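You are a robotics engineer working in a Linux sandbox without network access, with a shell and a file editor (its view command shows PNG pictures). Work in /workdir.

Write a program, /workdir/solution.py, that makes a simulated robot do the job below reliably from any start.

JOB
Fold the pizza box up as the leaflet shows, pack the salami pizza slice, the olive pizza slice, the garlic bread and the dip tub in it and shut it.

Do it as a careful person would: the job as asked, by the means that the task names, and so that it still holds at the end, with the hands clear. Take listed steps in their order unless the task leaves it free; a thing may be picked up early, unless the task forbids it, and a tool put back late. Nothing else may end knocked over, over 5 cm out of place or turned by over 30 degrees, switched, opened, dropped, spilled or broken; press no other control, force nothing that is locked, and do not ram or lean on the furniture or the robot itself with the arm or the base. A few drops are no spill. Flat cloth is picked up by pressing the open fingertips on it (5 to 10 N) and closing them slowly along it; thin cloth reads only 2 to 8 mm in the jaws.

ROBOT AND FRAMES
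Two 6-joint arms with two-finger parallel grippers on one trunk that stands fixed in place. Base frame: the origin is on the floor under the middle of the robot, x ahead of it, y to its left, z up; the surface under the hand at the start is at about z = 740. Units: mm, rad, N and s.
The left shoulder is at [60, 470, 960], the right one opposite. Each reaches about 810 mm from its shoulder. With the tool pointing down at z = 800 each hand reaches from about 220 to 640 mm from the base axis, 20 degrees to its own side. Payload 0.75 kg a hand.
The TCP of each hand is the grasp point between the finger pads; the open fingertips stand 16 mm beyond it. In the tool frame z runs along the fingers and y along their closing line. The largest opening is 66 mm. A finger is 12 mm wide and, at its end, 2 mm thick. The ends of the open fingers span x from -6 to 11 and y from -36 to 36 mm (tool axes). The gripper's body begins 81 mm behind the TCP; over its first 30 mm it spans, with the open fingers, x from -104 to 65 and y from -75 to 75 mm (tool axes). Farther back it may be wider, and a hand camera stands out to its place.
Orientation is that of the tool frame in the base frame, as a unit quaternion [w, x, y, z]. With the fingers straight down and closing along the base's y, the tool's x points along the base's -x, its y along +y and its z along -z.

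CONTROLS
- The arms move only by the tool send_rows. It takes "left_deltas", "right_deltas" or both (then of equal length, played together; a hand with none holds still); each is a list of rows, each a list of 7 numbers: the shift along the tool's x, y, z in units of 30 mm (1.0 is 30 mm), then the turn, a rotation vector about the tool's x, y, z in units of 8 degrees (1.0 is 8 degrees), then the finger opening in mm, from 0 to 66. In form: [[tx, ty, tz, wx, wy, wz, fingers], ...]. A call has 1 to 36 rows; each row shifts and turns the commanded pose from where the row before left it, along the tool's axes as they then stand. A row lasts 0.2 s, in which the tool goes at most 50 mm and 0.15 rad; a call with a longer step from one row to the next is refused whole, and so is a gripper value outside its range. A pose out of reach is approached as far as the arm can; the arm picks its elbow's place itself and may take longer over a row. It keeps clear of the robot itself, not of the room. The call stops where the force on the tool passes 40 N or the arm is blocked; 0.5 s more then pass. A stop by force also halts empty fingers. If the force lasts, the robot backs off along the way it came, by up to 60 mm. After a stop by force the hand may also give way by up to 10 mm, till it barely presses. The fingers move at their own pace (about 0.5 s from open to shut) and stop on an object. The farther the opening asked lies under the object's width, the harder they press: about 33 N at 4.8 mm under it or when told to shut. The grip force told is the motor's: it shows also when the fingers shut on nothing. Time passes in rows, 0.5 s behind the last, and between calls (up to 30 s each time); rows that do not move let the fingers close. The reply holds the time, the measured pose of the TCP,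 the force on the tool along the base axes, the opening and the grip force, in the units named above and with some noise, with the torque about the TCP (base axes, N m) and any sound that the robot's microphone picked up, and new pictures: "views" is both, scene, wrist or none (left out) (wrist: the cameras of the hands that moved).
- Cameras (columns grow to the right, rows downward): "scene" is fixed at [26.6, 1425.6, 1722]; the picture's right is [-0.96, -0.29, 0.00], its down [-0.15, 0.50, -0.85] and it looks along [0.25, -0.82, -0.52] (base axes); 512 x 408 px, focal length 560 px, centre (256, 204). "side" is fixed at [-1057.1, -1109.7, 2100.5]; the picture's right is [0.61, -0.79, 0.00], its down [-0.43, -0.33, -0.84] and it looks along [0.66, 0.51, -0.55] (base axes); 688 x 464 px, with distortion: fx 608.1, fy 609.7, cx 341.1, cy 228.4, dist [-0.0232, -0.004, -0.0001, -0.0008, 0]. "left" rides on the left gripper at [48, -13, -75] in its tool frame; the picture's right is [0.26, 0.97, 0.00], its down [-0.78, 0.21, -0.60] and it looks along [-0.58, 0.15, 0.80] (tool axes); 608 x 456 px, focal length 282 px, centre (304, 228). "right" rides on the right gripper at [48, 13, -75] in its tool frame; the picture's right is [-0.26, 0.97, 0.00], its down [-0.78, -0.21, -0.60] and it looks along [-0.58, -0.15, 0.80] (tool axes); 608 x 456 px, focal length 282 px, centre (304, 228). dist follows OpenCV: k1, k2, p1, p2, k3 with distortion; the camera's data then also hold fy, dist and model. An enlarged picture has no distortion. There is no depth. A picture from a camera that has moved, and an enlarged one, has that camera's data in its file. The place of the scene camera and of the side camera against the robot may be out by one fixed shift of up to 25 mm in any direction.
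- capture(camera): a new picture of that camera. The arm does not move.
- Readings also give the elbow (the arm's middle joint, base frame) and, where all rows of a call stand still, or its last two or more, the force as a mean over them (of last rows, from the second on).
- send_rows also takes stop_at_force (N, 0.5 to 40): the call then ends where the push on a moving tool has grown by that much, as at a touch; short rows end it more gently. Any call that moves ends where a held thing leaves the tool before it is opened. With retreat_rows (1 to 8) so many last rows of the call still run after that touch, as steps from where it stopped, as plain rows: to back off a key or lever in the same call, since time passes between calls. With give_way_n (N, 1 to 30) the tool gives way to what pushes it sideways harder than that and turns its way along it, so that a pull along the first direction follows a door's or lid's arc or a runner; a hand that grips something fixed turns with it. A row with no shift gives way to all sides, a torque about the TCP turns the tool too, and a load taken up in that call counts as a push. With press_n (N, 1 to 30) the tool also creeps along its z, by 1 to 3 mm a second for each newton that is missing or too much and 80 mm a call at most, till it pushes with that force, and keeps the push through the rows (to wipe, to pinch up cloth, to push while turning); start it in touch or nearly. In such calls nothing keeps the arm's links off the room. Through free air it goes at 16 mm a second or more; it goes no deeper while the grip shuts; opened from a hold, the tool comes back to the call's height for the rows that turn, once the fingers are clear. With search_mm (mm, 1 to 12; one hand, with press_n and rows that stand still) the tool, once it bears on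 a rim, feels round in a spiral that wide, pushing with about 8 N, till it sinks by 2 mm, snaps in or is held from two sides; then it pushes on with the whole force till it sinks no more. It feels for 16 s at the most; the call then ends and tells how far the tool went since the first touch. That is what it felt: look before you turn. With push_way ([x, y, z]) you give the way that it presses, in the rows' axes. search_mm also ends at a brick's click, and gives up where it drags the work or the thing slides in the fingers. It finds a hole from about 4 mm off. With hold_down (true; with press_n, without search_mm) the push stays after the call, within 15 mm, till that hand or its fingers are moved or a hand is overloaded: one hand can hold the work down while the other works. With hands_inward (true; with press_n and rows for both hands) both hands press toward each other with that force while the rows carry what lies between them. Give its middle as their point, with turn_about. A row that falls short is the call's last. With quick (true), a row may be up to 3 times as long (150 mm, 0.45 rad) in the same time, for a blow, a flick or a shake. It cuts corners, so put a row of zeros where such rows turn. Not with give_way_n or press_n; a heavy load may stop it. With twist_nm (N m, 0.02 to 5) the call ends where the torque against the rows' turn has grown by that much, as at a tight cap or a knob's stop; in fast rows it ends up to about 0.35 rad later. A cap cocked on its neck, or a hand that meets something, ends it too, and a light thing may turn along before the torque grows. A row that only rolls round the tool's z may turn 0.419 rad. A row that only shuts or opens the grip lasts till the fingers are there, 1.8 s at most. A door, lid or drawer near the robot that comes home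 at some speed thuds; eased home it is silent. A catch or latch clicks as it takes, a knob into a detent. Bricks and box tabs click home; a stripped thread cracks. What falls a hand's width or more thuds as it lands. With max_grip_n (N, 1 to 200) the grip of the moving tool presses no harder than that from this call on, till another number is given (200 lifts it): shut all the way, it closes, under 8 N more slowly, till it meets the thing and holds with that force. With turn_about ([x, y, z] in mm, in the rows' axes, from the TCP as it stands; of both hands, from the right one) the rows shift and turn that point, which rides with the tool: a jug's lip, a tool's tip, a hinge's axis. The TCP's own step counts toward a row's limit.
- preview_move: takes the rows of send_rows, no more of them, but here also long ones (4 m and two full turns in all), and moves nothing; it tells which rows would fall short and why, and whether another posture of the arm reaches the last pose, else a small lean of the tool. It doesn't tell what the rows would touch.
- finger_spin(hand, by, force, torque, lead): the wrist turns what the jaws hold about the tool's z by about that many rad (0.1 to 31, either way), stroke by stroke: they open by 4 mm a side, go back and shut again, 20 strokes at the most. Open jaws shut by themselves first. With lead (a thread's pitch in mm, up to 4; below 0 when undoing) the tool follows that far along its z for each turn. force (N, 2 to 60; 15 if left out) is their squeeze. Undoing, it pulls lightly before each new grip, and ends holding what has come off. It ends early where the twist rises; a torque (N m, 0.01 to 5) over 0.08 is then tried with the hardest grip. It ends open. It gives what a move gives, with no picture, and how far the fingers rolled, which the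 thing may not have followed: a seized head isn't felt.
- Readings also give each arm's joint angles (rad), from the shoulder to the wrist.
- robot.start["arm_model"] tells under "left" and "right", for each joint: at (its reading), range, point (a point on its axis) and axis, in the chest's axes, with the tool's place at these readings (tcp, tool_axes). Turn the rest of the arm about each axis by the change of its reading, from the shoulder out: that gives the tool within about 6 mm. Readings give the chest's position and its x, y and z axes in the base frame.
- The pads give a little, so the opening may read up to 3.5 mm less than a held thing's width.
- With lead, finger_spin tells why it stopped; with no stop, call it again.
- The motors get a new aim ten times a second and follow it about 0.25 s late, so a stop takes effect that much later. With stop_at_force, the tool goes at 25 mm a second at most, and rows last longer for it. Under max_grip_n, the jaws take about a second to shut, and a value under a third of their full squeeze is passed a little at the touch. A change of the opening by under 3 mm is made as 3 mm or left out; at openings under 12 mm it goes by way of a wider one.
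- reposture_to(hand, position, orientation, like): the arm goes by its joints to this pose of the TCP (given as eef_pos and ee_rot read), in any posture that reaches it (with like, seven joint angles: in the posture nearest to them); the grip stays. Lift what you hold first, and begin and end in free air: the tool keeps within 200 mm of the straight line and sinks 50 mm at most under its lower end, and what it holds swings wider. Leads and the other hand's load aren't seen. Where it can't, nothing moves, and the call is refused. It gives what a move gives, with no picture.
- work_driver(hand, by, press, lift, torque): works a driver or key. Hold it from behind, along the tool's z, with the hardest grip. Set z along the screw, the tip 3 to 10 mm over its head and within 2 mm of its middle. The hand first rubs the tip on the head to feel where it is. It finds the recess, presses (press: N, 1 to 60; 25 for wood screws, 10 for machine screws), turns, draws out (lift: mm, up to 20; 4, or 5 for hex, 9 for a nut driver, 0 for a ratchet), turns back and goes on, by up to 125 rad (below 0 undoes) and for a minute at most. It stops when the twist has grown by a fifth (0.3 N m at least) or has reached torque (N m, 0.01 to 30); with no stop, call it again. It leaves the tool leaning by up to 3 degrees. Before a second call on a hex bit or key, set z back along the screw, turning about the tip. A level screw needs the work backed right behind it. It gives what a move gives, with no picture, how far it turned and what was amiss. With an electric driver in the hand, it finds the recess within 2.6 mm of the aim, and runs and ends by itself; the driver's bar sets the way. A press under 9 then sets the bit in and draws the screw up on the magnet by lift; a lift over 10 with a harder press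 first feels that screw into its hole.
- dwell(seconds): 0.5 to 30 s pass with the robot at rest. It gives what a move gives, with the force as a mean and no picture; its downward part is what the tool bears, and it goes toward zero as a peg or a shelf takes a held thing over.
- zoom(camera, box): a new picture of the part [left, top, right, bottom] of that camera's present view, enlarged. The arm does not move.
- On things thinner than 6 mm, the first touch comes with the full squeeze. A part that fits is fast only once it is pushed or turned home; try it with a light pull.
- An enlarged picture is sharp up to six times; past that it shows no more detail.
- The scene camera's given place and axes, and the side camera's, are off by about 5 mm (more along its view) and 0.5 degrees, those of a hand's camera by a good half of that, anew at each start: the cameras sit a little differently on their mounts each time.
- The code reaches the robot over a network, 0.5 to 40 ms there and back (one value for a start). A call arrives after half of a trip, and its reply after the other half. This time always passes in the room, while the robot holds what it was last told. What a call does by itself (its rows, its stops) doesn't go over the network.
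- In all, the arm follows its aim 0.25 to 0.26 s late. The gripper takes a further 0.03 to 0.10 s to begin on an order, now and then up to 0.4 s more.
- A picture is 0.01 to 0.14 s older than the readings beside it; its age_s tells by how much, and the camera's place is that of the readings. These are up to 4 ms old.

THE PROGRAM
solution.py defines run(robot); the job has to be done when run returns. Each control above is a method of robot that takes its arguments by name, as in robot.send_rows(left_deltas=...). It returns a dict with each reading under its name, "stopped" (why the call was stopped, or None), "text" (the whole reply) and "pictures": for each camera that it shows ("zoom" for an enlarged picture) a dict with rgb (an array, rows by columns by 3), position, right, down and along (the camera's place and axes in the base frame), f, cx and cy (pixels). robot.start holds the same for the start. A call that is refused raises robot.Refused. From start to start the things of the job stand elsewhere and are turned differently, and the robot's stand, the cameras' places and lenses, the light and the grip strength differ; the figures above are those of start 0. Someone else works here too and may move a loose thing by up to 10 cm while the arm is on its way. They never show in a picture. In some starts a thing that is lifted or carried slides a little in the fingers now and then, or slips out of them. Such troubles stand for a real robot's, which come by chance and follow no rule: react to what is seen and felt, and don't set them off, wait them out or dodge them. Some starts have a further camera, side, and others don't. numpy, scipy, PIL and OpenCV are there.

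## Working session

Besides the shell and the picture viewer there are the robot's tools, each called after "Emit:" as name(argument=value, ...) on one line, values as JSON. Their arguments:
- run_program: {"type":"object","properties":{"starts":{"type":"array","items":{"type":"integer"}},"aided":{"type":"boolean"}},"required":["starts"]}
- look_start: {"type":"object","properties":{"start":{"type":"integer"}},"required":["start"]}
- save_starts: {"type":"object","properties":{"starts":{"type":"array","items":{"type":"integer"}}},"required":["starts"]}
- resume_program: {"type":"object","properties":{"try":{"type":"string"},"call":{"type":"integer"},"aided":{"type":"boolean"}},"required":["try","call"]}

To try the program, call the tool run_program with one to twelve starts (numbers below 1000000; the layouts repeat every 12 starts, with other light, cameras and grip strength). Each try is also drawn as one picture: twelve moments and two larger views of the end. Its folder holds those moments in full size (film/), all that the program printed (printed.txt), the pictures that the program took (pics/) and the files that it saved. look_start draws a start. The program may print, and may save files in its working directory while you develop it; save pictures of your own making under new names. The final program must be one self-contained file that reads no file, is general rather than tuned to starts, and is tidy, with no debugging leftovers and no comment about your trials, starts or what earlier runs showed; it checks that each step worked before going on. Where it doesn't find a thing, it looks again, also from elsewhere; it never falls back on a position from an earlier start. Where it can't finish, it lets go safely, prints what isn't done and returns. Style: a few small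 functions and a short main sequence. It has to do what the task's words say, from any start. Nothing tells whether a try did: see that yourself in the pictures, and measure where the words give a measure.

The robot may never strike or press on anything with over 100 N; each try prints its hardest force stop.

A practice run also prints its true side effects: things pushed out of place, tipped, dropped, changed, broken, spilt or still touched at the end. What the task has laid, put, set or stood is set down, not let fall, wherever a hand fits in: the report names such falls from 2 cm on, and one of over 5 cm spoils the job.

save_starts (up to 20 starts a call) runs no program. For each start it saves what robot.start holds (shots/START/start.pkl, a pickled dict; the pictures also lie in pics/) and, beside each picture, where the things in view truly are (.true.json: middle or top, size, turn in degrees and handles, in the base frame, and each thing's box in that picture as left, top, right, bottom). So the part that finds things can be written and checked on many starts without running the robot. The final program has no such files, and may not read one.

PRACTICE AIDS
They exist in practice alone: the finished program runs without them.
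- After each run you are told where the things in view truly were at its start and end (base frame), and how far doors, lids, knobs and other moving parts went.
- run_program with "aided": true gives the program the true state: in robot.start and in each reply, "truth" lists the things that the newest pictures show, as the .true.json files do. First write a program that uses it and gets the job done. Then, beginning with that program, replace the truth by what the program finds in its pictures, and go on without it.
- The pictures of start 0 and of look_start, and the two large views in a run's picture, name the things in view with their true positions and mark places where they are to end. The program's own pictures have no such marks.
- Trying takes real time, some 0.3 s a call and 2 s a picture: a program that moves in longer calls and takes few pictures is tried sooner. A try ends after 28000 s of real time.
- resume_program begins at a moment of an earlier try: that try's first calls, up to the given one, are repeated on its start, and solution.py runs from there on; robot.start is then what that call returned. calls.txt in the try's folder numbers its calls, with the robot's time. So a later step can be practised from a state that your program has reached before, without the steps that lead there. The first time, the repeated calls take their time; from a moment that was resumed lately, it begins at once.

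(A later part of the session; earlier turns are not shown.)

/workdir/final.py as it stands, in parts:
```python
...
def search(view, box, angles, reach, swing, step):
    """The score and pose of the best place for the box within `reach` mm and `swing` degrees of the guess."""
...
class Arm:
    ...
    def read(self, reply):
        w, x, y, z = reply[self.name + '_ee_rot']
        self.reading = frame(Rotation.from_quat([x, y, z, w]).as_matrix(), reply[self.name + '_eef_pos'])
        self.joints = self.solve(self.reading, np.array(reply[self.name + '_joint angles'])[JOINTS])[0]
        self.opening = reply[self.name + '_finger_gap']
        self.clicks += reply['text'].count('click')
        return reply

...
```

Emit:
run_program(starts=[1,2,3,4,5,6], aided=true)

```text
start 1: the program ran to its end; ended at 1986 s after 1242 calls; force stops 6, the hardest at 54 N; side effects: none; picture: runs/085_start1/film.png
truly, at the start (base frame, mm): pizza box middle [384.0, -146.0, 741.0], turned 176.0 degrees; salami pizza slice middle [345.0, 281.0, 762.0], turned -5.0 degrees; pizza box inside top [384.0, -147.0, 743.0], turned 176.0 degrees; olive pizza slice middle [440.0, 286.0, 762.0], turned 170.0 degrees; garlic bread middle [530.0, 265.0, 761.0], turned -92.0 degrees; dip tub middle [607.0, 254.0, 763.0], turned -98.0 degrees; pizza box right front ear middle [272.0, -11.0, 741.0], turned to -0.0 degrees (shut 90.0, open 0.0); pizza box front wall middle [392.0, -20.0, 741.0], turned to -0.0 degrees (shut 90.0, open 0.0); pizza board middle [467.0, 273.0, 746.0], turned -98.0 degrees; pizza box wall top middle [394.0, 7.0, 741.0], turned to 0.0 degrees (shut 90.0, open 0.0); pizza box inner wall middle [396.0, 34.0, 741.0], turned to 0.0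 degrees (shut 90.0, open 0.0); pizza box right side middle [264.0, -138.0, 741.0], turned to 0.0 degrees (shut 90.0, open 0.0); pizza box left front ear middle [513.0, -26.0, 741.0], turned to -0.0 degrees (shut 90.0, open 0.0); pizza box right back ear middle [256.0, -263.0, 741.0], turned to 0.0 degrees (shut 90.0, open 0.0); pizza box left side middle [504.0, -154.0, 741.0], turned to 0.0 degrees (shut 90.0, open 0.0); pizza box back wall middle [376.0, -271.0, 741.0], turned to -0.0 degrees (shut 90.0, open 0.0)
truly, at the end (base frame, mm): pizza box middle [356.0, 32.0, 741.0], turned 178.0 degrees; salami pizza slice middle [309.0, 81.0, 753.0], turned -137.0 degrees; pizza box inside top [356.0, 30.0, 743.0], turned 178.0 degrees; olive pizza slice middle [385.0, 80.0, 753.0], turned -135.0 degrees; garlic bread middle [316.0, -9.0, 752.0], turned 180.0 degrees; dip tub middle [395.0, -8.0, 754.0], turned 10.0 degrees; pizza board middle [467.0, 273.0, 746.0], turned -98.0 degrees; pizza box wall top middle [359.0, 131.0, 790.0], turned to 81.7 degrees (shut 90.0, open 0.0); pizza box front wall middle [359.0, 134.0, 766.0], turned to 89.5 degrees (shut 90.0, open 0.0); pizza box inner wall middle [359.0, 127.0, 767.0], turned to 97.4 degrees (shut 90.0, open 0.0); pizza box left front ear middle [426.0, 129.0, 766.0], turned to 89.6 degrees (shut 90.0, open 0.0); pizza box lid flap middle [358.0, 120.0, 763.0], turned to 97.6 degrees (shut 90.0, open 0.0); pizza box right front ear middle [291.0, 132.0, 766.0], turned to 89.6 degrees (shut 90.0, open 0.0); pizza box lid middle [356.0, 27.0, 786.0], turned to 91.7 degrees (shut 90.0, open 0.0); pizza box left lid wing middle [449.0, 27.0, 767.0], turned to 87.8 degrees (shut 90.0, open 0.0); pizza box left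 side middle [453.0, 29.0, 766.0], turned to 89.4 degrees (shut 90.0, open 0.0)
truly, parts that move: pizza box right front ear turns from 90 (shut) to 0 (open) degrees: -0 at the start, -19.3 to 143.1 on the way, 89.6 at the end; pizza box front wall turns from 90 (shut) to 0 (open) degrees: -0 at the start, -2.8 to 90.6 on the way, 89.5 at the end; pizza box wall top turns from 90 (shut) to 0 (open) degrees: 0 at the start, -0.2 to 98 on the way, 81.7 at the end; pizza box inner wall turns from 90 (shut) to 0 (open) degrees: 0 at the start, -1.3 to 109 on the way, 97.4 at the end; pizza box right side turns from 90 (shut) to 0 (open) degrees: 0 at the start, 0 to 144.6 on the way, 89.4 at the end; pizza box left front ear turns from 90 (shut) to 0 (open) degrees: -0 at the start, -21.4 to 148.5 on the way, 89.6 at the end; pizza box right back ear turns from 90 (shut) to 0 (open) degrees: 0 at the start, -19.6 to 149.6 on the way, 89.8 at the end; pizza box left side turns from 90 (shut) to 0 (open) degrees: 0 at the start, 0 to 145.6 on the way, 89.4 at the end
DONE
2279s

start 2: the program ran to its end; ended at 2011 s after 1237 calls; force stops 3, the hardest at 40 N; side effects: none; picture: runs/085_start2/film.png
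truly, at the start (base frame, mm): pizza box middle [397.0, -72.0, 741.0], turned 158.0 degrees; salami pizza slice middle [540.0, 340.0, 762.0], turned -154.0 degrees; pizza box inside top [396.0, -73.0, 743.0], turned 158.0 degrees; olive pizza slice middle [461.0, 286.0, 762.0], turned 21.0 degrees; garlic bread middle [373.0, 259.0, 761.0], turned 119.0 degrees; dip tub middle [301.0, 228.0, 763.0], turned 113.0 degrees; pizza box right side middle [285.0, -26.0, 741.0], turned to 0.0 degrees (shut 90.0, open 0.0); pizza box right front ear middle [334.0, 92.0, 741.0], turned to -0.0 degrees (shut 90.0, open 0.0); pizza box right back ear middle [238.0, -142.0, 741.0], turned to 0.0 degrees (shut 90.0, open 0.0); pizza box front wall middle [445.0, 44.0, 741.0], turned to -0.0 degrees (shut 90.0, open 0.0); pizza box wall top middle [455.0, 70.0, 741.0], turned to 0.0 degrees (shut 90.0, open 0.0); pizza box inner wall middle [466.0, 95.0, 741.0], turned to 0.0 degrees (shut 90.0, open 0.0); pizza box back wall middle [349.0, -188.0, 741.0], turned to -0.0 degrees (shut 90.0, open 0.0); pizza box left side middle [508.0, -118.0, 741.0], turned to 0.0 degrees (shut 90.0, open 0.0); pizza box left front ear middle [557.0, 0.0, 741.0], turned to -0.0 degrees (shut 90.0, open 0.0); pizza box right lid wing middle [199.0, -260.0, 741.0], turned to 0.0 degrees (shut 90.0, open 0.0)
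truly, at the end (base frame, mm): pizza box middle [351.0, 43.0, 741.0], turned -180.0 degrees; salami pizza slice middle [309.0, 93.0, 753.0], turned -138.0 degrees; pizza box inside top [351.0, 42.0, 743.0], turned -180.0 degrees; olive pizza slice middle [381.0, 93.0, 753.0], turned -133.0 degrees; garlic bread middle [311.0, 0.0, 752.0], turned -179.0 degrees; dip tub middle [392.0, 1.0, 754.0], turned -103.0 degrees; pizza board middle [431.0, 284.0, 746.0], turned 113.0 degrees; pizza box wall top middle [350.0, 142.0, 790.0], turned to 81.0 degrees (shut 90.0, open 0.0); pizza box front wall middle [350.0, 145.0, 766.0], turned to 89.5 degrees (shut 90.0, open 0.0); pizza box inner wall middle [350.0, 138.0, 767.0], turned to 98.1 degrees (shut 90.0, open 0.0); pizza box left front ear middle [418.0, 142.0, 766.0], turned to 89.6 degrees (shut 90.0, open 0.0); pizza box lid flap middle [350.0, 131.0, 763.0], turned to 99.5 degrees (shut 90.0, open 0.0); pizza box right front ear middle [283.0, 141.0, 766.0], turned to 89.6 degrees (shut 90.0, open 0.0); pizza box lid middle [351.0, 38.0, 786.0], turned to 91.9 degrees (shut 90.0, open 0.0); pizza box left side middle [447.0, 43.0, 766.0], turned to 89.4 degrees (shut 90.0, open 0.0); pizza box left lid wing middle [443.0, 41.0, 767.0], turned to 87.8 degrees (shut 90.0, open 0.0)
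truly, parts that move: pizza box right side turns from 90 (shut) to 0 (open) degrees: 0 at the start, 0 to 143.5 on the way, 89.4 at the end; pizza box right front ear turns from 90 (shut) to 0 (open) degrees: -0 at the start, -16 to 149.4 on the way, 89.6 at the end; pizza box right back ear turns from 90 (shut) to 0 (open) degrees: 0 at the start, -16.4 to 150.1 on the way, 89.7 at the end; pizza box front wall turns from 90 (shut) to 0 (open) degrees: -0 at the start, -2.7 to 90.6 on the way, 89.5 at the end; pizza box wall top turns from 90 (shut) to 0 (open) degrees: 0 at the start, -0.2 to 97.9 on the way, 81 at the end; pizza box inner wall turns from 90 (shut) to 0 (open) degrees: 0 at the start, -1.4 to 108.8 on the way, 98.1 at the end; pizza box back wall turns from 90 (shut) to 0 (open) degrees: -0 at the start, -2.5 to 90.5 on the way, 90.2 at the end; pizza box left side turns from 90 (shut) to 0 (open) degrees: 0 at the start, 0 to 142.6 on the way, 89.4 at the end
DONE
2189s

start 3: the program ran to its end; ended at 2048 s after 1289 calls; force stops 1, the hardest at 40 N; side effects: none; picture: runs/085_start3/film.png
truly, at the start (base frame, mm): pizza box middle [381.0, -133.0, 741.0], turned 175.0 degrees; salami pizza slice middle [364.0, 436.0, 762.0], turned -51.0 degrees; pizza box inside top [381.0, -135.0, 743.0], turned 175.0 degrees; olive pizza slice middle [434.0, 370.0, 762.0], turned 124.0 degrees; garlic bread middle [480.0, 291.0, 761.0], turned -138.0 degrees; dip tub middle [526.0, 228.0, 763.0], turned -144.0 degrees; pizza box front wall middle [392.0, -8.0, 741.0], turned to -0.0 degrees (shut 90.0, open 0.0); pizza box wall top middle [395.0, 19.0, 741.0], turned to -0.0 degrees (shut 90.0, open 0.0); pizza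 box right front ear middle [273.0, 5.0, 741.0], turned to -0.0 degrees (shut 90.0, open 0.0); pizza box inner wall middle [397.0, 46.0, 741.0], turned to 0.0 degrees (shut 90.0, open 0.0); pizza box right side middle [261.0, -122.0, 741.0], turned to 0.0 degrees (shut 90.0, open 0.0); pizza box left front ear middle [513.0, -17.0, 741.0], turned to -0.0 degrees (shut 90.0, open 0.0); pizza box left side middle [501.0, -144.0, 741.0], turned to 0.0 degrees (shut 90.0, open 0.0); pizza board middle [443.0, 342.0, 746.0], turned -144.0 degrees; pizza box back wall middle [369.0, -258.0, 741.0], turned to -0.0 degrees (shut 90.0, open 0.0); pizza box right back ear middle [249.0, -247.0, 741.0], turned to 0.0 degrees (shut 90.0, open 0.0)
truly, at the end (base frame, mm): pizza box middle [338.0, 37.0, 741.0], turned 178.0 degrees; salami pizza slice middle [321.0, 83.0, 753.0], turned 132.0 degrees; pizza box inside top [338.0, 35.0, 743.0], turned 178.0 degrees; olive pizza slice middle [394.0, 85.0, 753.0], turned 135.0 degrees; garlic bread middle [297.0, -6.0, 752.0], turned 89.0 degrees; dip tub middle [382.0, -5.0, 754.0], turned -118.0 degrees; pizza board middle [443.0, 342.0, 746.0], turned -144.0 degrees; pizza box wall top middle [341.0, 135.0, 790.0], turned to 80.4 degrees (shut 90.0, open 0.0); pizza box front wall middle [342.0, 138.0, 766.0], turned to 89.5 degrees (shut 90.0, open 0.0); pizza box left front ear middle [409.0, 133.0, 766.0], turned to 89.6 degrees (shut 90.0, open 0.0); pizza box inner wall middle [341.0, 131.0, 767.0], turned to 98.7 degrees (shut 90.0, open 0.0); pizza box lid flap middle [341.0, 124.0, 763.0], turned to 100.2 degrees (shut 90.0, open 0.0); pizza box right front ear middle [274.0, 137.0, 766.0], turned to 89.6 degrees (shut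 90.0, open 0.0); pizza box lid middle [338.0, 32.0, 786.0], turned to 91.8 degrees (shut 90.0, open 0.0); pizza box left side middle [435.0, 34.0, 766.0], turned to 89.4 degrees (shut 90.0, open 0.0); pizza box left lid wing middle [431.0, 32.0, 767.0], turned to 87.8 degrees (shut 90.0, open 0.0)
truly, parts that move: pizza box front wall turns from 90 (shut) to 0 (open) degrees: -0 at the start, -0.5 to 90.6 on the way, 89.5 at the end; pizza box wall top turns from 90 (shut) to 0 (open) degrees: -0 at the start, -0.2 to 96.6 on the way, 80.4 at the end; pizza box right front ear turns from 90 (shut) to 0 (open) degrees: -0 at the start, -18.5 to 150.3 on the way, 89.6 at the end; pizza box inner wall turns from 90 (shut) to 0 (open) degrees: 0 at the start, -1.3 to 108.1 on the way, 98.7 at the end; pizza box right side turns from 90 (shut) to 0 (open) degrees: 0 at the start, -0.2 to 144.4 on the way, 89.4 at the end; pizza box left front ear turns from 90 (shut) to 0 (open) degrees: -0 at the start, -10.6 to 147.5 on the way, 89.6 at the end; pizza box left side turns from 90 (shut) to 0 (open) degrees: 0 at the start, 0 to 141.2 on the way, 89.4 at the end; pizza box back wall turns from 90 (shut) to 0 (open) degrees: -0 at the start, -2.5 to 90.5 on the way, 90.3 at the end
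DONE
2243s

start 4: the program ran to its end; ended at 1974 s after 1238 calls; force stops 2, the hardest at 41 N; side effects: none; picture: runs/085_start4/film.png
truly, at the start (base frame, mm): pizza box middle [435.0, -149.0, 741.0], turned 158.0 degrees; salami pizza slice middle [653.0, 363.0, 762.0], turned -145.0 degrees; pizza box inside top [435.0, -150.0, 743.0], turned 158.0 degrees; olive pizza slice middle [583.0, 298.0, 762.0], turned 30.0 degrees; garlic bread middle [500.0, 257.0, 761.0], turned 128.0 degrees; dip tub middle [434.0, 215.0, 763.0], turned 122.0 degrees; pizza board middle [554.0, 290.0, 746.0], turned 122.0 degrees; pizza box right side middle [323.0, -104.0, 741.0], turned to 0.0 degrees (shut 90.0, open 0.0); pizza box right front ear middle [371.0, 14.0, 741.0], turned to -0.0 degrees (shut 90.0, open 0.0); pizza box right back ear middle [277.0, -220.0, 741.0], turned to 0.0 degrees (shut 90.0, open 0.0); pizza box front wall middle [482.0, -32.0, 741.0], turned to -0.0 degrees (shut 90.0, open 0.0); pizza box wall top middle [492.0, -7.0, 741.0], turned to -0.0 degrees (shut 90.0, open 0.0); pizza box inner wall middle [502.0, 18.0, 741.0], turned to 0.0 degrees (shut 90.0, open 0.0); pizza box back wall middle [388.0, -265.0, 741.0], turned to -0.0 degrees (shut 90.0, open 0.0); pizza box left side middle [547.0, -194.0, 741.0], turned to 0.0 degrees (shut 90.0, open 0.0); pizza box right lid wing middle [239.0, -339.0, 741.0], turned to 0.0 degrees (shut 90.0, open 0.0)
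truly, at the end (base frame, mm): pizza box middle [342.0, 43.0, 741.0], turned 179.0 degrees; salami pizza slice middle [283.0, 89.0, 753.0], turned -137.0 degrees; pizza box inside top [342.0, 41.0, 743.0], turned 179.0 degrees; olive pizza slice middle [373.0, 90.0, 753.0], turned -136.0 degrees; garlic bread middle [303.0, -1.0, 752.0], turned 179.0 degrees; dip tub middle [386.0, 1.0, 754.0], turned -23.0 degrees; pizza box wall top middle [343.0, 141.0, 790.0], turned to 81.2 degrees (shut 90.0, open 0.0); pizza box front wall middle [343.0, 144.0, 766.0], turned to 89.5 degrees (shut 90.0, open 0.0); pizza box left front ear middle [411.0, 140.0, 766.0], turned to 89.6 degrees (shut 90.0, open 0.0); pizza box inner wall middle [343.0, 137.0, 767.0], turned to 97.9 degrees (shut 90.0, open 0.0); pizza box lid flap middle [343.0, 130.0, 763.0], turned to 99.6 degrees (shut 90.0, open 0.0); pizza box right front ear middle [276.0, 142.0, 766.0], turned to 89.6 degrees (shut 90.0, open 0.0); pizza board middle [551.0, 295.0, 746.0], turned 121.0 degrees; pizza box lid middle [342.0, 38.0, 786.0], turned to 91.9 degrees (shut 90.0, open 0.0); pizza box left side middle [439.0, 41.0, 766.0], turned to 89.4 degrees (shut 90.0, open 0.0); pizza box left lid wing middle [435.0, 39.0, 767.0], turned to 87.8 degrees (shut 90.0, open 0.0)
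truly, parts that move: pizza box right side turns from 90 (shut) to 0 (open) degrees: 0 at the start, 0 to 144.6 on the way, 89.4 at the end; pizza box right front ear turns from 90 (shut) to 0 (open) degrees: -0 at the start, -18.8 to 139.4 on the way, 89.6 at the end; pizza box right back ear turns from 90 (shut) to 0 (open) degrees: 0 at the start, -19.2 to 145.2 on the way, 89.7 at the end; pizza box front wall turns from 90 (shut) to 0 (open) degrees: -0 at the start, -3.2 to 90.5 on the way, 89.5 at the end; pizza box wall top turns from 90 (shut) to 0 (open) degrees: -0 at the start, -0.1 to 98.2 on the way, 81.2 at the end; pizza box inner wall turns from 90 (shut) to 0 (open) degrees: 0 at the start, -1.2 to 109 on the way, 97.9 at the end; pizza box back wall turns from 90 (shut) to 0 (open) degrees: -0 at the start, -2.5 to 90.5 on the way, 90.2 at the end; pizza box left side turns from 90 (shut) to 0 (open) degrees: 0 at the start, 0 to 143.2 on the way, 89.4 at the end
DONE
2266s

start 5: the program ran to its end; ended at 2151 s after 1383 calls; force stops 7, the hardest at 40 N; side effects: none; picture: runs/085_start5/film.png
truly, at the start (base frame, mm): pizza box middle [416.0, -127.0, 741.0], turned 154.0 degrees; salami pizza slice middle [603.0, 388.0, 762.0], turned -139.0 degrees; pizza box inside top [416.0, -129.0, 743.0], turned 154.0 degrees; olive pizza slice middle [539.0, 317.0, 762.0], turned 36.0 degrees; garlic bread middle [461.0, 268.0, 761.0], turned 134.0 degrees; dip tub middle [399.0, 220.0, 763.0], turned 128.0 degrees; pizza box right side middle [308.0, -75.0, 741.0], turned to 0.0 degrees (shut 90.0, open 0.0); pizza box right front ear middle [364.0, 40.0, 741.0], turned to -0.0 degrees (shut 90.0, open 0.0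); pizza box right back ear middle [253.0, -187.0, 741.0], turned to 0.0 degrees (shut 90.0, open 0.0); pizza board middle [511.0, 306.0, 746.0], turned 128.0 degrees; pizza box front wall middle [472.0, -14.0, 741.0], turned to -0.0 degrees (shut 90.0, open 0.0); pizza box wall top middle [484.0, 10.0, 741.0], turned to -0.0 degrees (shut 90.0, open 0.0); pizza box inner wall middle [495.0, 34.0, 741.0], turned to 0.0 degrees (shut 90.0, open 0.0); pizza box back wall middle [361.0, -241.0, 741.0], turned to -0.0 degrees (shut 90.0, open 0.0); pizza box left side middle [525.0, -180.0, 741.0], turned to 0.0 degrees (shut 90.0, open 0.0); pizza box right lid wing middle [207.0, -303.0, 741.0], turned to 0.0 degrees (shut 90.0, open 0.0)
truly, at the end (base frame, mm): pizza box middle [355.0, 23.0, 741.0], turned 180.0 degrees; salami pizza slice middle [295.0, 71.0, 753.0], turned -134.0 degrees; pizza box inside top [355.0, 22.0, 743.0], turned 180.0 degrees; olive pizza slice middle [381.0, 73.0, 753.0], turned -136.0 degrees; garlic bread middle [317.0, -19.0, 752.0], turned 178.0 degrees; dip tub middle [393.0, -22.0, 754.0], turned -119.0 degrees; pizza board middle [511.0, 306.0, 746.0], turned 128.0 degrees; pizza box wall top middle [355.0, 122.0, 790.0], turned to 80.7 degrees (shut 90.0, open 0.0); pizza box front wall middle [355.0, 125.0, 766.0], turned to 89.5 degrees (shut 90.0, open 0.0); pizza box inner wall middle [355.0, 118.0, 767.0], turned to 98.4 degrees (shut 90.0, open 0.0); pizza box left front ear middle [423.0, 121.0, 766.0], turned to 89.6 degrees (shut 90.0, open 0.0); pizza box lid flap middle [355.0, 110.0, 763.0], turned to 100.9 degrees (shut 90.0, open 0.0); pizza box right front ear middle [288.0, 122.0, 766.0], turned to 89.6 degrees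 (shut 90.0, open 0.0); pizza box lid middle [355.0, 18.0, 786.0], turned to 91.9 degrees (shut 90.0, open 0.0); pizza box left side middle [451.0, 23.0, 766.0], turned to 89.4 degrees (shut 90.0, open 0.0); pizza box left lid wing middle [447.0, 20.0, 767.0], turned to 87.8 degrees (shut 90.0, open 0.0)
truly, parts that move: pizza box right side turns from 90 (shut) to 0 (open) degrees: 0 at the start, -0.2 to 145.7 on the way, 89.4 at the end; pizza box right front ear turns from 90 (shut) to 0 (open) degrees: -0 at the start, -21.6 to 151 on the way, 89.6 at the end; pizza box right back ear turns from 90 (shut) to 0 (open) degrees: 0 at the start, -22 to 150 on the way, 89.7 at the end; pizza box front wall turns from 90 (shut) to 0 (open) degrees: -0 at the start, -4.7 to 90.5 on the way, 89.5 at the end; pizza box wall top turns from 90 (shut) to 0 (open) degrees: -0 at the start, -0.1 to 96.9 on the way, 80.7 at the end; pizza box inner wall turns from 90 (shut) to 0 (open) degrees: 0 at the start, -1.4 to 108.9 on the way, 98.4 at the end; pizza box back wall turns from 90 (shut) to 0 (open) degrees: -0 at the start, -2.5 to 90.5 on the way, 90.2 at the end; pizza box left side turns from 90 (shut) to 0 (open) degrees: 0 at the start, 0 to 144.1 on the way, 89.4 at the end
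DONE
2540s

start 6: the program ran to its end; ended at 2145 s after 1363 calls; force stops 1, the hardest at 40 N; side effects: none; picture: runs/085_start6/film.png
truly, at the start (base frame, mm): pizza box middle [447.0, -327.0, 741.0], turned -173.0 degrees; salami pizza slice middle [643.0, 251.0, 762.0], turned 166.0 degrees; pizza box inside top [448.0, -328.0, 743.0], turned -173.0 degrees; olive pizza slice middle [548.0, 261.0, 762.0], turned -19.0 degrees; garlic bread middle [463.0, 297.0, 761.0], turned 79.0 degrees; dip tub middle [388.0, 320.0, 763.0], turned 73.0 degrees; pizza box inner wall middle [424.0, -148.0, 741.0], turned to 0.0 degrees (shut 90.0, open 0.0); pizza box wall top middle [428.0, -175.0, 741.0], turned to -0.0 degrees (shut 90.0, open 0.0); pizza box right front ear middle [311.0, -216.0, 741.0], turned to -0.0 degrees (shut 90.0, open 0.0); pizza box front wall middle [431.0, -202.0, 741.0], turned to -0.0 degrees (shut 90.0, open 0.0); pizza box left front ear middle [550.0, -185.0, 741.0], turned to -0.0 degrees (shut 90.0, open 0.0); pizza box right side middle [328.0, -342.0, 741.0], turned to 0.0 degrees (shut 90.0, open 0.0); pizza board middle [523.0, 278.0, 746.0], turned 73.0 degrees; pizza box left side middle [567.0, -311.0, 741.0], turned to 0.0 degrees (shut 90.0, open 0.0)
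truly, at the end (base frame, mm): pizza box middle [339.0, 35.0, 741.0], turned -180.0 degrees; salami pizza slice middle [291.0, 89.0, 753.0], turned -121.0 degrees; pizza box inside top [339.0, 33.0, 743.0], turned -180.0 degrees; olive pizza slice middle [369.0, 84.0, 753.0], turned -135.0 degrees; garlic bread middle [304.0, -7.0, 752.0], turned 179.0 degrees; dip tub middle [384.0, -6.0, 754.0], turned -89.0 degrees; pizza box wall top middle [338.0, 133.0, 790.0], turned to 82.1 degrees (shut 90.0, open 0.0); pizza board middle [523.0, 278.0, 746.0], turned 73.0 degrees; pizza box front wall middle [338.0, 137.0, 766.0], turned to 89.5 degrees (shut 90.0, open 0.0); pizza box left front ear middle [406.0, 134.0, 766.0], turned to 89.6 degrees (shut 90.0, open 0.0); pizza box inner wall middle [338.0, 130.0, 767.0], turned to 97.0 degrees (shut 90.0, open 0.0); pizza box lid flap middle [338.0, 123.0, 763.0], turned to 98.5 degrees (shut 90.0, open 0.0); pizza box right front ear middle [271.0, 133.0, 766.0], turned to 89.6 degrees (shut 90.0, open 0.0); pizza box lid middle [339.0, 30.0, 786.0], turned to 91.8 degrees (shut 90.0, open 0.0); pizza box left side middle [436.0, 35.0, 766.0], turned to 89.4 degrees (shut 90.0, open 0.0); pizza box left lid wing middle [431.0, 33.0, 767.0], turned to 87.8 degrees (shut 90.0, open 0.0)
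truly, parts that move: pizza box inner wall turns from 90 (shut) to 0 (open) degrees: 0 at the start, -1.3 to 106.8 on the way, 97 at the end; pizza box wall top turns from 90 (shut) to 0 (open) degrees: -0 at the start, -0.1 to 97.9 on the way, 82.1 at the end; pizza box right front ear turns from 90 (shut) to 0 (open) degrees: -0 at the start, -23.9 to 148.4 on the way, 89.6 at the end; pizza box front wall turns from 90 (shut) to 0 (open) degrees: -0 at the start, -2.6 to 90.6 on the way, 89.5 at the end; pizza box left front ear turns from 90 (shut) to 0 (open) degrees: -0 at the start, -19.4 to 145.1 on the way, 89.6 at the end; pizza box right side turns from 90 (shut) to 0 (open) degrees: 0 at the start, -0.2 to 146.3 on the way, 89.4 at the end; pizza box left side turns from 90 (shut) to 0 (open) degrees: 0 at the start, 0 to 144.9 on the way, 89.4 at the end; pizza box right back ear turns from 90 (shut) to 0 (open) degrees: 0 at the start, -24.4 to 148.5 on the way, 89.7 at the end
DONE
2556s
```

```bash
cd /workdir; cp final.py tmp/final_085.py; cat > dev/brief.py <<'E'
"""brief.py RUN... : short form of log.txt"""
import sys,re
for run in sys.argv[1:]:
    s=open(f'/workdir/runs/{run}/log.txt').read()
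    s=re.sub(r'<[^<>]*>','',s)
    s=re.sub(r'\[(\w+=-?\d+/-?\d+ )*e[-\d,]+ h\d+-\d+\]',lambda m:(lambda t,e,h:(' '.join(t)+(' e'+e if max(abs(int(x)) for x in e.split(','))>4 else '')+(f' h{h[0]}-{h[1]}' if int(h[1])>.15*int(h[0]) else '')))(re.findall(r'=(-?\d+/-?\d+)',m[0]),re.search(r'[\[ ]e([-\d,]+) h',m[0])[1],re.search(r'h(\d+)-(\d+)',m[0]).groups()),s)
    s=re.sub(r'(left|right) cal [^\n]*\n','',s)
    s=re.sub(r'\[(\d+)\+\d+ [-\d,]+ \([^)]*\)\]',r'\1',s)
    s=re.sub(r">>(\d+) \['(.{0,45})[^\]]*\]",r'>>\1 \2',s)
    s=re.sub(r'MISS@\d+ (-?[0-5],){2}-?[0-5] f\S+','m',s)
    s=re.sub(r'(== s\d @\d+ \S+)[^\n]*',r'\1',s)
    s=re.sub(r'\n(we|ov|turn_ear|click_home|lift_back)',r' \1',s); s=re.sub(r' +',' ',s); s=re.sub(r'\n\s*\n','\n',s)
    print('#####',run,s)
E
python3 dev/brief.py 085_start1 085_start5 085_start6
```

```text
##### 085_start1 
== s0 @26 (384,-146,176)
-0/0 we MISS@51 5,5,-24 f-3,-2,-6 14/15 we 23/27 we 34/38 e2,-5,0 we m 44/47 e2,-5,0 we 54/55 ov 83/84 h78-12 ov 86/86 h68-11 0/0 we >>213 stopped in row 2 (right hand): the force on t 1/0 we >>238 stopped in row 2 (right hand): the force on t 4/4 we 13/14 we 23/27 we 36/37 we 47/48 we >>358 stopped in row 2 (right hand): the force on t 56/56 ov 83/83 ov 86/86 
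== s1 @382 (405,-149,181)
 -7/-7 turn_ear@396 (410,-154,180) -7 86 -8 -8 17/-7 >>401 stopped in row 1 (right hand): the force on t MISS@402 -6,-6,22 f2,-1,26 >>404 right hand out of reach, approached as far as NOFIT@408 3/-7 e7,4,0 h214-74 NOFIT@413 turn_ear@421 (403,-168,173) 82 86 -7 -8 -8/-8 turn_ear@444 (374,-188,180) 82 86 -7 86 -6/-7 m turn_ear@456 (372,-189,180) 82 86 86 86 
== s2 @459 (370,-185,180)
-1/-0 we 5/6 we m 10/10 we MISS@514 3,5,-7 f12,17,-6 13/15 we 16/18 we 21/23 we MISS@589 5,6,-26 f10,11,-3 27/28 
roll_over@610 True (401,-72,179) 91 98 58 90 90 92 92 >>617 heard: click, click'] 59/59 ov 85/85 8/1 we >>805 stopped in row 1 (right hand): the force on t 4/1 we m 11/13 we 23/27 e3,5,0 we 45/43 we 56/61 e2,30,0 h87-14 57/61 e3,15,0 h106-16 ov 84/84 2/1 we 14/13 we 26/27 we 44/46 we 61/62 ov 87/87 87/87 99/99 
== s4 @1047 (401,8,180)
 30/31 lift_back@1060 (402,7,180) 31 -1 
== s5 @1073 (355,23,179)
 85 85 
sal@1093 l48 p0 r0 to(50,-48 y45) True g58/2 m 89 79 [28+0 none (-1,-262,12 y-10 t0)] 82 78 
oli@1128 l-132 p0 r0 to(-30,-48 y45) True g60/2 84 92 91 
gar@1155 l90 p0 r0 to(40,42 y0) True g45/6 [1+0 none (38,42,3 y2 t0)] 77 78 m m 
dip@1187 l-150 p0 r0 to(-40,42 y60) False g66/0 77 78 77 
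dip@1210 l0 p0 r0 to(-40,42 y0) True g42/3 74 
== s6 @1218 (355,23,179)
 bring True g0 31+31 (356,21,179) bring True g0 90+90 (355,31,179) 92/90 90/92 
== s7 @1242 (356,32,178)

##### 085_start5  
== s0 @33 (389,-132,155)
0/0 we 1/1 we 10/10 we m 22/23 we >>139 stopped in row 2 (right hand): the force on t 34/34 we 47/46 we m 57/56 ov 84/83 ov 86/85 h71-12 1/0 we m >>245 stopped in row 1 (right hand): the force on t 2/1 we 1/1 m we >>309 stopped in row 2 (right hand): the force on t 13/13 we 24/25 we 37/37 we >>367 stopped in row 2 (right hand): the force on t 51/50 ov 43/42 we >>403 stopped in row 2 (right hand): the force on t 55/55 ov 83/84 
== s1 @430 (385,-162,180)
 -8/-8 turn_ear@452 (401,-169,178) -8 86 -6 -6 -7/-8 turn_ear@462 (401,-169,178) 87 86 -6 -6 -6/-6 turn_ear@488 (363,-193,179) 87 86 -6 85 -5/-6 turn_ear@500 (357,-196,177) 87 86 84 85 
== s2 @503 (355,-192,177)
-2/0 we 1/1 we 2/1 we 2/1 we 6/6 we 9/9 we MISS@668 4,4,-21 f-1,-2,-6 14/14 we MISS@688 6,5,-25 f2,4,-7 18/18 we 21/23 we 27/27 
roll_over@754 True (392,-81,178) 89 97 62 90 90 90 90 >>763 heard: click, click'] 59/59 59/59 e5,-2,2 ov 85/86 6/1 we 13/14 12/14 we 25/26 m we m MISS@1038 7,5,-24 f13,7,-7 38/42 e2,11,0 we MISS@1056 8,5,-24 f12,9,-5 56/58 ov 84/85 h146-30 2/1 we >>1101 stopped in row 2 (right hand): the force on t 13/10 we 23/25 we 42/43 we 58/59 ov 87/87 m 87/87 101/101 
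== s4 @1211 (400,5,179)
 30/31 lift_back@1224 (401,3,179) 31 -1 
== s5 @1237 (354,21,180)
 88 89 
sal@1257 l-132 p0 r0 to(50,-48 y45) True g58/2 m 89 85 87 
oli@1289 l48 p0 r0 to(-30,-48 y45) True g58/2 81 93 93 
gar@1318 l-90 p0 r0 to(40,42 y0) True g45/6 95 78 79 
dip@1352 l150 p6 r0 to(-40,42 y-150) True g43/7 76 
== s6 @1360 (354,21,180)
 bring True g0 31+30 (354,20,180) bring True g0 90+90 (354,24,180) 91/90 90/92 
== s7 @1383 (355,23,180)

##### 085_start6  e0,-5,2 e1,-5,2 
== s0 @63 (338,-153,179)
 1/0 we MISS@98 6,6,-28 f13,10,-4 1/0 we MISS@131 5,5,-24 f14,13,-4 1/0 we MISS@173 5,5,-26 f10,8,-4 1/1 we MISS@209 5,4,-22 f4,5,-4 16/15 we m 28/28 we m 39/38 we 50/49 we 59/59 ov 84/84 h70-13 ov 86/85 h70-11 -0/0 we >>380 stopped in row 2 (right hand): the force on t -0/0 we 12/12 we 25/26 we 37/38 we 48/48 we 57/57 ov 84/84 ov 87/86 
== s1 @527 (377,-154,181)
 -10/-10 turn_ear@549 (393,-161,180) -10 86 -6 -7 55/-10 -11/-10 h65-13 m turn_ear@568 (390,-161,179) 86 86 -6 -7 -7/-7 turn_ear@594 (354,-180,180) 86 86 -6 85 -5/-6 turn_ear@604 (352,-181,180) 86 86 84 85 
== s2 @606 (351,-179,180)
-2/0 we 6/6 we MISS@648 4,4,-22 f-0,-1,-4 11/11 we MISS@668 3,4,-20 f2,3,-5 15/16 we 19/20 we 25/25 
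roll_over@734 True (383,-66,179) 90 98 59 90 90 91 91 >>741 heard: click, click' click_home@748 True (384,-66,180) 90 81 98 89 89 90 90 
== s3 @750 (384,-66,180)
 3/0 we 2/1 we 13/14 e0,14,0 we 28/28 we 43/42 we 57/56 ov 86/87 3/1 we MISS@947 7,4,-19 f15,8,-5 13/14 e1,7,0 we MISS@966 5,5,-19 f12,8,-4 34/33 we 46/50 e3,27,0 h85-14 51/50 ov 45/46 we 57/60 e1,11,0 ov 85/85 1/1 we 14/14 we 27/28 we 46/46 we 63/62 61/62 m ov 87/86 m 86/86 98/99 
== s4 @1185 (384,23,181)
 30/30 lift_back@1198 (384,22,180) 30 -1 
== s5 @1211 (340,29,180)
 88 89 m 
sal@1231 l-48 p-18 r0 to(45,-52 y60) True g58/2 89 83 84 m 
oli@1263 l48 p0 r0 to(-30,-48 y45) True g60/2 83 92 82 93 93 92 
gar@1298 l-90 p0 r0 to(40,42 y0) True g44/6 m m 94 80 81 
dip@1328 l0 p0 r0 to(-40,42 y90) True g43/6 m m 76 
== s6 @1340 (340,29,180)
 bring True g0 30+30 (340,27,180) bring True g0 90+90 (338,36,180) 92/90 90/92 
== s7 @1363 (339,35,180)
```

```bash
cd /workdir; sed -i "s/s=re.sub(r\">>(\\\\d+) \\\\\['(.{0,45})\[^\\\\\]\]\*\\\\\]\",r'>>\\\\1 \\\\2',s)/XX/" dev/brief.py; python3 - <<'E'
p='/workdir/dev/brief.py'; s=open(p).read()
import re
a=s.index("    s=re.sub(r'MISS@"); b=s.rindex('\n',0,a-1)+1
s=s[:b]+'''    s=re.sub(r">>(\\d+) \\['stopped in row \\d+ \\((\\w)\\w+ hand\\): the force[^\\]]*\\]",r'F\\2@\\1',s)
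    s=re.sub(r">>(\\d+) \\['(.{0,40})[^\\]\\n]*\\]",r'>>\\1 \\2',s)
    s=re.sub(r'MISS@\\d+ [3-8],[3-7],-[12]\\d f\\S+','M',s)
'''+s[a:]
s=s.replace("(.{0,40})[^","([^\\]]{0,40})[^")
open(p,'w').write(s)
E
python3 dev/brief.py 085_start2 085_start3 085_start4; grep -n -A3 'turn_ear@396' runs/085_start1/log.txt | head -5 | cut -c1-600
```

```text
##### 085_start2  
== s0 @33 (383,-126,158)
-0/0 we 15/14 we 24/24 we 36/36 we 44/44 we Fr@143 53/53 ov 83/82 ov 83/82 2/1 we 12/12 we 26/26 we 38/38 we 50/50 ov >>279 stopped in row 11 (right hand): the held 39/39 we 51/50 ov >>316 stopped in row 8 (right hand): the held 41/40 42/40 we Fr@345 53/53 ov >>352 stopped in row 8 (right hand): the held 44/43 44/43 we 55/54 ov 82/83 
== s1 @397 (410,-150,181)
 -3/-3 turn_ear@411 (413,-157,180) -3 87 -1 -1 -3/-3 m turn_ear@423 (416,-158,181) 86 87 -1 -1 -1/-1 turn_ear@447 (372,-183,181) 86 86 -1 85 -1/-1 turn_ear@457 (371,-185,180) 86 86 85 85 
== s2 @460 (369,-181,181)
-1/0 we 5/6 we m 9/8 we 13/14 we 17/18 we M 21/22 we M 23/22 we 27/27 
roll_over@637 True (396,-67,179) 91 98 58 90 90 92 92 >>648 heard: click, click' click_home@651 True (396,-68,180) 90 80 98 89 89 90 90 
== s3 @653 (396,-68,180)
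 2/0 we 2/1 we 7/8 we 25/25 we 43/41 we Fr@777 60/58 ov 85/86 9/1 we 5/1 we M 15/19 we 30/33 e1,7,0 we 48/51 we 57/60 e1,6,0 ov 85/85 2/1 we 6/5 we 23/24 we 39/40 we 56/56 ov 87/87 87/87 99/100 
== s4 @1067 (398,19,180)
 30/31 lift_back@1080 (399,18,180) 31 -1 
== s5 @1093 (352,32,181)
 88 90 
sal@1113 l-132 p0 r0 to(50,-48 y45) True g59/3 MISS@1117 -6,-2,-1 f8,-13,-5 MISS@1120 -7,-2,-2 f8,-14,-1 89 82 82 
oli@1141 l48 p0 r0 to(-30,-48 y45) True g59/3 81 93 93 
gar@1173 l-90 p0 r0 to(40,42 y0) True g45/5 m 95 79 79 
dip@1202 l-60 p0 r0 to(-40,42 y60) True g42/3 MISS@1206 1,-4,-10 f18,-25,-7 75 
== s6 @1213 (352,32,181)
 bring True g0 30+30 (351,32,180) bring True g0 90+90 (350,42,180) 92/90 87/92 
== s7 @1237 (351,43,180)

##### 085_start3 
== s0 @26 (381,-133,175)
0/0 we MISS@32 3,4,-7 f22,16,-7 MISS@52 2,3,-18 f12,11,-1 15/15 we 28/29 we 41/42 we 52/52 ov >>122 stopped in row 17 (right hand): the held 45/45 we 58/57 ov 82/81 1/0 we Fr@192 1/0 we 1/0 we 1/0 we 2/0 we m 1/0 we 9/8 we 22/23 we 35/36 we 46/46 we 57/56 ov 83/83 ov 86/85 
== s1 @472 (390,-151,179)
 -6/-6 turn_ear@488 (393,-157,178) -6 85 -1 -1 -5/-6 turn_ear@498 (392,-158,178) 87 85 -1 -1 -1/-1 turn_ear@522 (360,-187,181) 87 85 -1 86 -0/-1 turn_ear@534 (358,-189,180) 87 85 85 86 
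== s2 @537 (356,-185,180)
-2/-0 we 5/6 we m M 9/9 we 13/14 we m M 18/19 we M 23/23 we 28/28 
roll_over@700 True (385,-75,178) 91 95 62 90 90 92 92 >>708 heard: click, click' click_home@713 True (386,-78,179) 90 79 100 89 89 90 90 
== s3 @715 (386,-78,179)
 1/0 we 2/0 we 10/11 we 26/25 we 41/40 we 57/56 ov 85/86 4/1 we 12/12 e0,5,0 14/12 we 27/26 27/26 we 45/44 e0,11,0 we 58/58 e-0,7,0 ov m 85/84 h112-29 1/1 we 11/10 we 23/26 we 41/43 we 57/57 ov 88/88 88/88 100/100 
== s4 @1117 (390,11,179)
 30/31 lift_back@1130 (391,9,179) 31 -1 
== s5 @1143 (345,24,179)
 87 89 
sal@1165 l132 p0 r0 to(30,-48 y-45) True g59/2 m 90 81 81 
oli@1193 l-48 p0 r0 to(-50,-48 y-45) True g59/3 84 94 92 
gar@1221 l90 p0 r0 to(40,42 y90) True g45/5 94 75 77 
dip@1252 l-90 p0 r0 to(-40,42 y0) True g42/4 m m 70 
== s6 @1264 (341,24,180)
 m bring True g0 31+30 (339,26,179) bring True g0 90+90 (338,37,178) 92/90 94/92 
== s7 @1289 (338,37,178)

##### 085_start4  
== s0 @33 (382,-136,161)
-0/0 we Fr@62 1/0 we 15/14 we 28/28 we 34/34 we 46/45 we 56/56 ov 82/82 ov 84/84 1/0 we 0/0 we 12/12 we 25/25 we 38/38 we 50/49 we 60/59 ov 83/83 ov 85/85 
== s1 @384 (385,-147,183)
 -7/-6 turn_ear@398 (374,-144,187) -6 84 -2 -2 -6/-6 turn_ear@408 (358,-161,176) 79 84 -2 -2 -3/-2 turn_ear@431 (363,-181,181) 79 84 -2 86 -1/-2 turn_ear@442 (362,-182,181) 79 84 85 85 
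== s2 @444 (362,-181,181)
-2/-0 we 6/6 we M 10/10 we 14/14 we 15/15 we M 20/20 we M 24/24 we M 29/29 
roll_over@617 True (391,-64,180) 90 97 59 90 91 90 90 >>628 heard: click, click' click_home@631 True (392,-66,181) 90 80 99 89 89 90 90 
== s3 @633 (392,-66,181)
 2/0 we 12/13 we 28/27 h119-31 we 43/41 we 58/57 e5,-2,2 h124-30 ov 84/84 ov 87/87 5/1 we M 3/1 we m M 13/16 we M 25/29 we 39/44 e1,15,0 we M 55/56 ov 84/84 1/1 we 14/14 we 27/28 we 45/46 we Fr@1008 62/62 ov 86/86 m 86/86 m 99/100 
== s4 @1059 (387,29,181)
 30/30 lift_back@1072 (388,27,181) 30 -1 
== s5 @1085 (343,32,180)
 86 88 
sal@1113 l-132 p-12 r0 to(50,-48 y45) True g58/3 89 85 85 m 
oli@1143 l48 p0 r0 to(-30,-48 y45) True g56/2 m m 83 94 94 
gar@1172 l-90 p0 r0 to(40,42 y0) True g45/5 94 76 78 
dip@1201 l30 p0 r0 to(-40,42 y60) True g43/4 m m 72 
== s6 @1213 (342,32,180)
 m bring True g0 30+30 (343,31,180) bring True g0 90+90 (342,43,179) 92/90 90/92 
== s7 @1238 (342,43,179)

25:turn_ear@396  (410,-154,180) -7 86 -8 -8 [nfe=17/-7 e1,-2,0 h79-4]  >>401 ['stopped in row 1 (right hand): the force on the tool passed its limit '] MISS@402 -6,-6,22 f2,-1,26  >>404 ['right hand out of reach, approached as far as the arm can: row 1 (row ']  NOFIT@408 [nfe=3/-7 e7,4,0 h214-74]  NOFIT@413 
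26-turn_ear@421  (403,-168,173) 82 86 -7 -8 [e1,0,1 h118-2] [e2,1,1 h112-0] [fbe=-8/-8 e-0,1,0 h119-7] 
27-turn_ear@444  (374,-188,180) 82 86 -7 86 [ffe=-6/-7 e-0,2,1 h336-8] MISS@450 -3,-0,4 f-12,-12,-2 
28-turn_ear@456  (372,-189,180) 82 86 86 86 
```

```bash
cd /workdir; f() { sed -n "$2" runs/$1/log.txt | sed -E 's/>>[0-9]+ \[[^]]*\]/F/g; s/ g66\/[0-9]+//g' | cut -c1-520; echo; }; grep -n '^we\|^ov' runs/085_start3/log.txt | cut -c1-6 | head -14 | tr '\n' ' '; f 085_start3 13,18p; f 085_start6 6,9p
```

```text
7:we M 8:we < 9:we < 10:we  11:ov  12:we  13:ov  14:we  15:we  16:we  17:we  18:we  19:we  20:we  ov <67 g7/10 t-0.5 12,29.4 o29.3><138 g3/23 t57.5 -23,20.1 o23.0>[fs=82/81 e0,-3,-0 h84-0] [e-0,-2,0 h91-2] [ns=1/0 e1,-2,0 h108-0] 
we <-0 g56/2 t-0.3 -15,-0.7 o-1.0><0 g53/0 t9.4 -15,-0.9 o7.9><0 g53/0 t21.8 -14,-0.2 o19.5> F [ns=1/0 e-2,0,1 h112-2] 
we <-0 g58/6 t-0.1 -18,-0.8 o-0.9><0 g53/0 t10.0 -17,-0.8 o8.5><0 g53/0 t22.2 -17,-0.2 o19.8>[ns=1/0 e-1,-1,1 h111-2] 
we <-0 g56/4 t-0.3 -11,-0.9 o-1.2><0 g53/0 t9.7 -11,-0.8 o8.1><0 g52/0 t22.1 -11,-0.4 o19.2>[ns=1/0 e-2,-0,1 h116-0] [e-1,-1,-0 h106-0] [e1,-0,0 h111-0] 
we <-0 g64/8 t-0.1 -19,-1.0 o-1.1><0 g56/0 t9.8 -19,-0.6 o9.0><0 g51/0 t22.2 -18,-0.3 o19.0>[ns=2/0 e-1,-1,1 h112-1] 
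we MISS@298 3,1,-2 f7,11,-6 <-0 g55/2 t-0.3 -10,-0.8 o-1.1><0 g52/0 t9.5 -11,-0.7 o7.8><0 g51/0 t21.6 -10,-0.4 o18.5>[ns=1/0 e-1,-1,1 h117-0] [e-1,0,-0 h107-0] [e0,-0,0 h109-0] 

[e0,0,-0 h105-0] [fs=1/0 e0,-1,-0 h96-0] 
we <0 g55/3 t-2.6 -7,-0.3 o-2.9><0 g53/0 t13.8 -7,0.1 o12.7><0 g52/0 t25.4 -7,0.7 o23.2>MISS@98 6,6,-28 f13,10,-4 [fs=1/0 e0,-1,-0 h98-0] 
we <0 g54/1 t-4.8 -4,1.7 o-2.8><0 g52/0 t14.1 -3,0.2 o13.0><0 g52/0 t25.9 -3,0.7 o23.3>MISS@131 5,5,-24 f14,13,-4 [fs=1/0 e0,-1,-0 h98-0] [e-0,-0,-0 h103-0] [e0,-1,-0 h93-0] 
we <0 g55/1 t-4.9 -3,2.0 o-2.7><0 g53/0 t14.1 -3,0.4 o13.1><0 g52/0 t25.5 -3,0.6 o23.0>MISS@173 5,5,-26 f10,8,-4 [fs=1/1 e1,-0,0 h103-0] [e0,-1,-0 h101-0] [e-0,-1,-0 h94-0] 
```

```bash
cd /workdir; cat > dev/bites.py <<'E'
"""first bites: state after the first squeeze and the result"""
import sys,re,glob
for run in sys.argv[1:]:
    s=open(f'/workdir/runs/{run}/log.txt').read(); row={}
    for m in re.finditer(r'\nwe ([^\n]*)',s):
        t=re.findall(r'<(-?\d+) g(\d+)/(\d+) t(\S+) (-?\d+),(\S+) o(\S+?)>',m[1]); r=re.search(r'\[(\w+)=(-?\d+)/(-?\d+)',m[1])
        if not t or not r or int(t[0][0])>14 and int(t[0][1])<60 or int(t[0][0])>20: continue
        if r[1] in row and row[r[1]][-1][0]: continue
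        ok=int(r[3])>3
        row.setdefault(r[1],[]).append((ok,f"{'+' if ok else '-'}t{t[0][3]} g{t[0][1]} x{t[0][4]} z{t[0][5]}/{t[0][6]}"+(f" >{r[3]}" if ok else '')))
    for k,v in row.items(): print(run[4:],k,' | '.join(x[1] for x in v))
E
python3 dev/bites.py 085_start{1..6} | sort -k2,2
```

```text
start1 fs +t-2.7 g61 x-14 z-0.9/-3.8 >15
start2 fs +t-2.5 g60 x-13 z-1.4/-4.0 >14
start3 fs +t-2.5 g60 x-12 z-0.7/-3.3 >15
start4 fs -t-5.7 g54 x-3 z2.7/-2.7 | +t-2.5 g60 x-13 z-0.2/-2.9 >14
start5 fs -t-6.4 g54 x-6 z3.5/-2.5 | +t-2.2 g61 x-14 z-0.4/-2.7 >10
start6 fs -t-2.6 g55 x-7 z-0.3/-2.9 | -t-4.8 g54 x-4 z1.7/-2.8 | -t-4.9 g55 x-3 z2.0/-2.7 | +t-2.3 g60 x-13 z-0.5/-2.9 >15
start1 fw -t1.5 g47 x-21 z-1.1/0.1 | +t-2.7 g63 x-24 z-1.2/-4.2 >13
start2 fw -t1.5 g48 x-24 z-1.5/-0.2 | +t-2.5 g54 x-16 z-1.3/-3.8 >19
start3 fw +t-2.5 g60 x-19 z-0.8/-3.4 >12
start4 fw -t-3.6 g48 x-7 z0.2/-2.8 | +t-2.5 g58 x-18 z-0.2/-2.7 >16
start5 fw +t-2.4 g59 x-19 z-0.0/-2.5 >14
start6 fw +t-2.1 g64 x-24 z-0.5/-2.8 >14
start1 lf +t-2.4 g66 x-26 z-1.5/-4.3 >13
start2 lf +t-2.5 g61 x-21 z-0.9/-3.6 >5
start3 lf +t-2.6 g62 x-23 z-1.3/-4.1 >10
start4 lf +t-2.8 g55 x-16 z-0.0/-2.7 >14
start5 lf +t-2.6 g58 x-19 z-0.3/-3.0 >10
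start6 lf +t-2.2 g66 x-26 z-0.8/-3.4 >14
start1 ns -t-2.2 g66 x-17 z-1.1/-3.6 | +t-2.5 g62 x-13 z-0.9/-3.6 >4
start2 ns +t-2.6 g66 x-18 z-1.2/-4.2 >12
start3 ns -t-0.3 g56 x-15 z-0.7/-1.0 | -t-0.1 g58 x-18 z-0.8/-0.9 | -t-0.3 g56 x-11 z-0.9/-1.2 | -t-0.1 g64 x-19 z-1.0/-1.1 | -t-0.3 g55 x-10 z-0.8/-1.1 | +t-2.5 g65 x-18 z-1.1/-3.9 >8
start4 ns -t-2.5 g66 x-18 z-0.2/-3.1 | +t-2.7 g61 x-13 z-0.4/-3.3 >12
start5 ns -t-5.2 g54 x-7 z2.9/-2.0 | -t-2.8 g62 x-15 z-1.0/-4.1 | +t-2.8 g65 x-18 z-1.0/-4.2 >13
start6 ns -t-0.8 g55 x-11 z-0.3/-1.0 | +t-2.7 g65 x-17 z-0.6/-3.7 >12
start1 nw -t-2.7 g58 x-18 z-1.4/-4.1 | +t-2.3 g65 x-26 z-1.3/-3.9 >14
start2 nw -t-2.7 g65 x-25 z-1.0/-4.1 | +t-2.9 g58 x-17 z-1.4/-4.4 >8
start3 nw -t-3.4 g50 x-10 z-0.9/-3.9 | +t-2.5 g65 x-26 z-1.0/-3.8 >11
start4 nw +t-2.4 g65 x-24 z-0.4/-3.1 >13
start5 nw -t-3.1 g55 x-16 z-0.9/-3.9 | +t-3.1 g57 x-16 z-0.9/-4.0 >4
start6 nw -t-1.4 g48 x-9 z-0.7/-1.8 | +t-2.9 g61 x-22 z-0.7/-3.7 >14
start1 wt +t-2.5 g59 x-6 z-0.5/-3.1 >6
start2 wt +t-2.5 g62 x-9 z-1.5/-4.3 >6
start3 wt +t-2.4 g60 x-8 z-0.8/-3.3 >6
start4 wt +t-2.6 g60 x-6 z-0.6/-3.2 >6
start5 wt -t-3.0 g57 x-4 z-1.2/-4.2 | -t-3.8 g56 x-3 z-0.5/-4.2 | -t-3.4 g56 x-3 z-1.1/-4.4 | +t-2.9 g61 x-8 z-1.1/-4.2 >6
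start6 wt +t-2.5 g62 x-9 z-0.8/-3.5 >6
```

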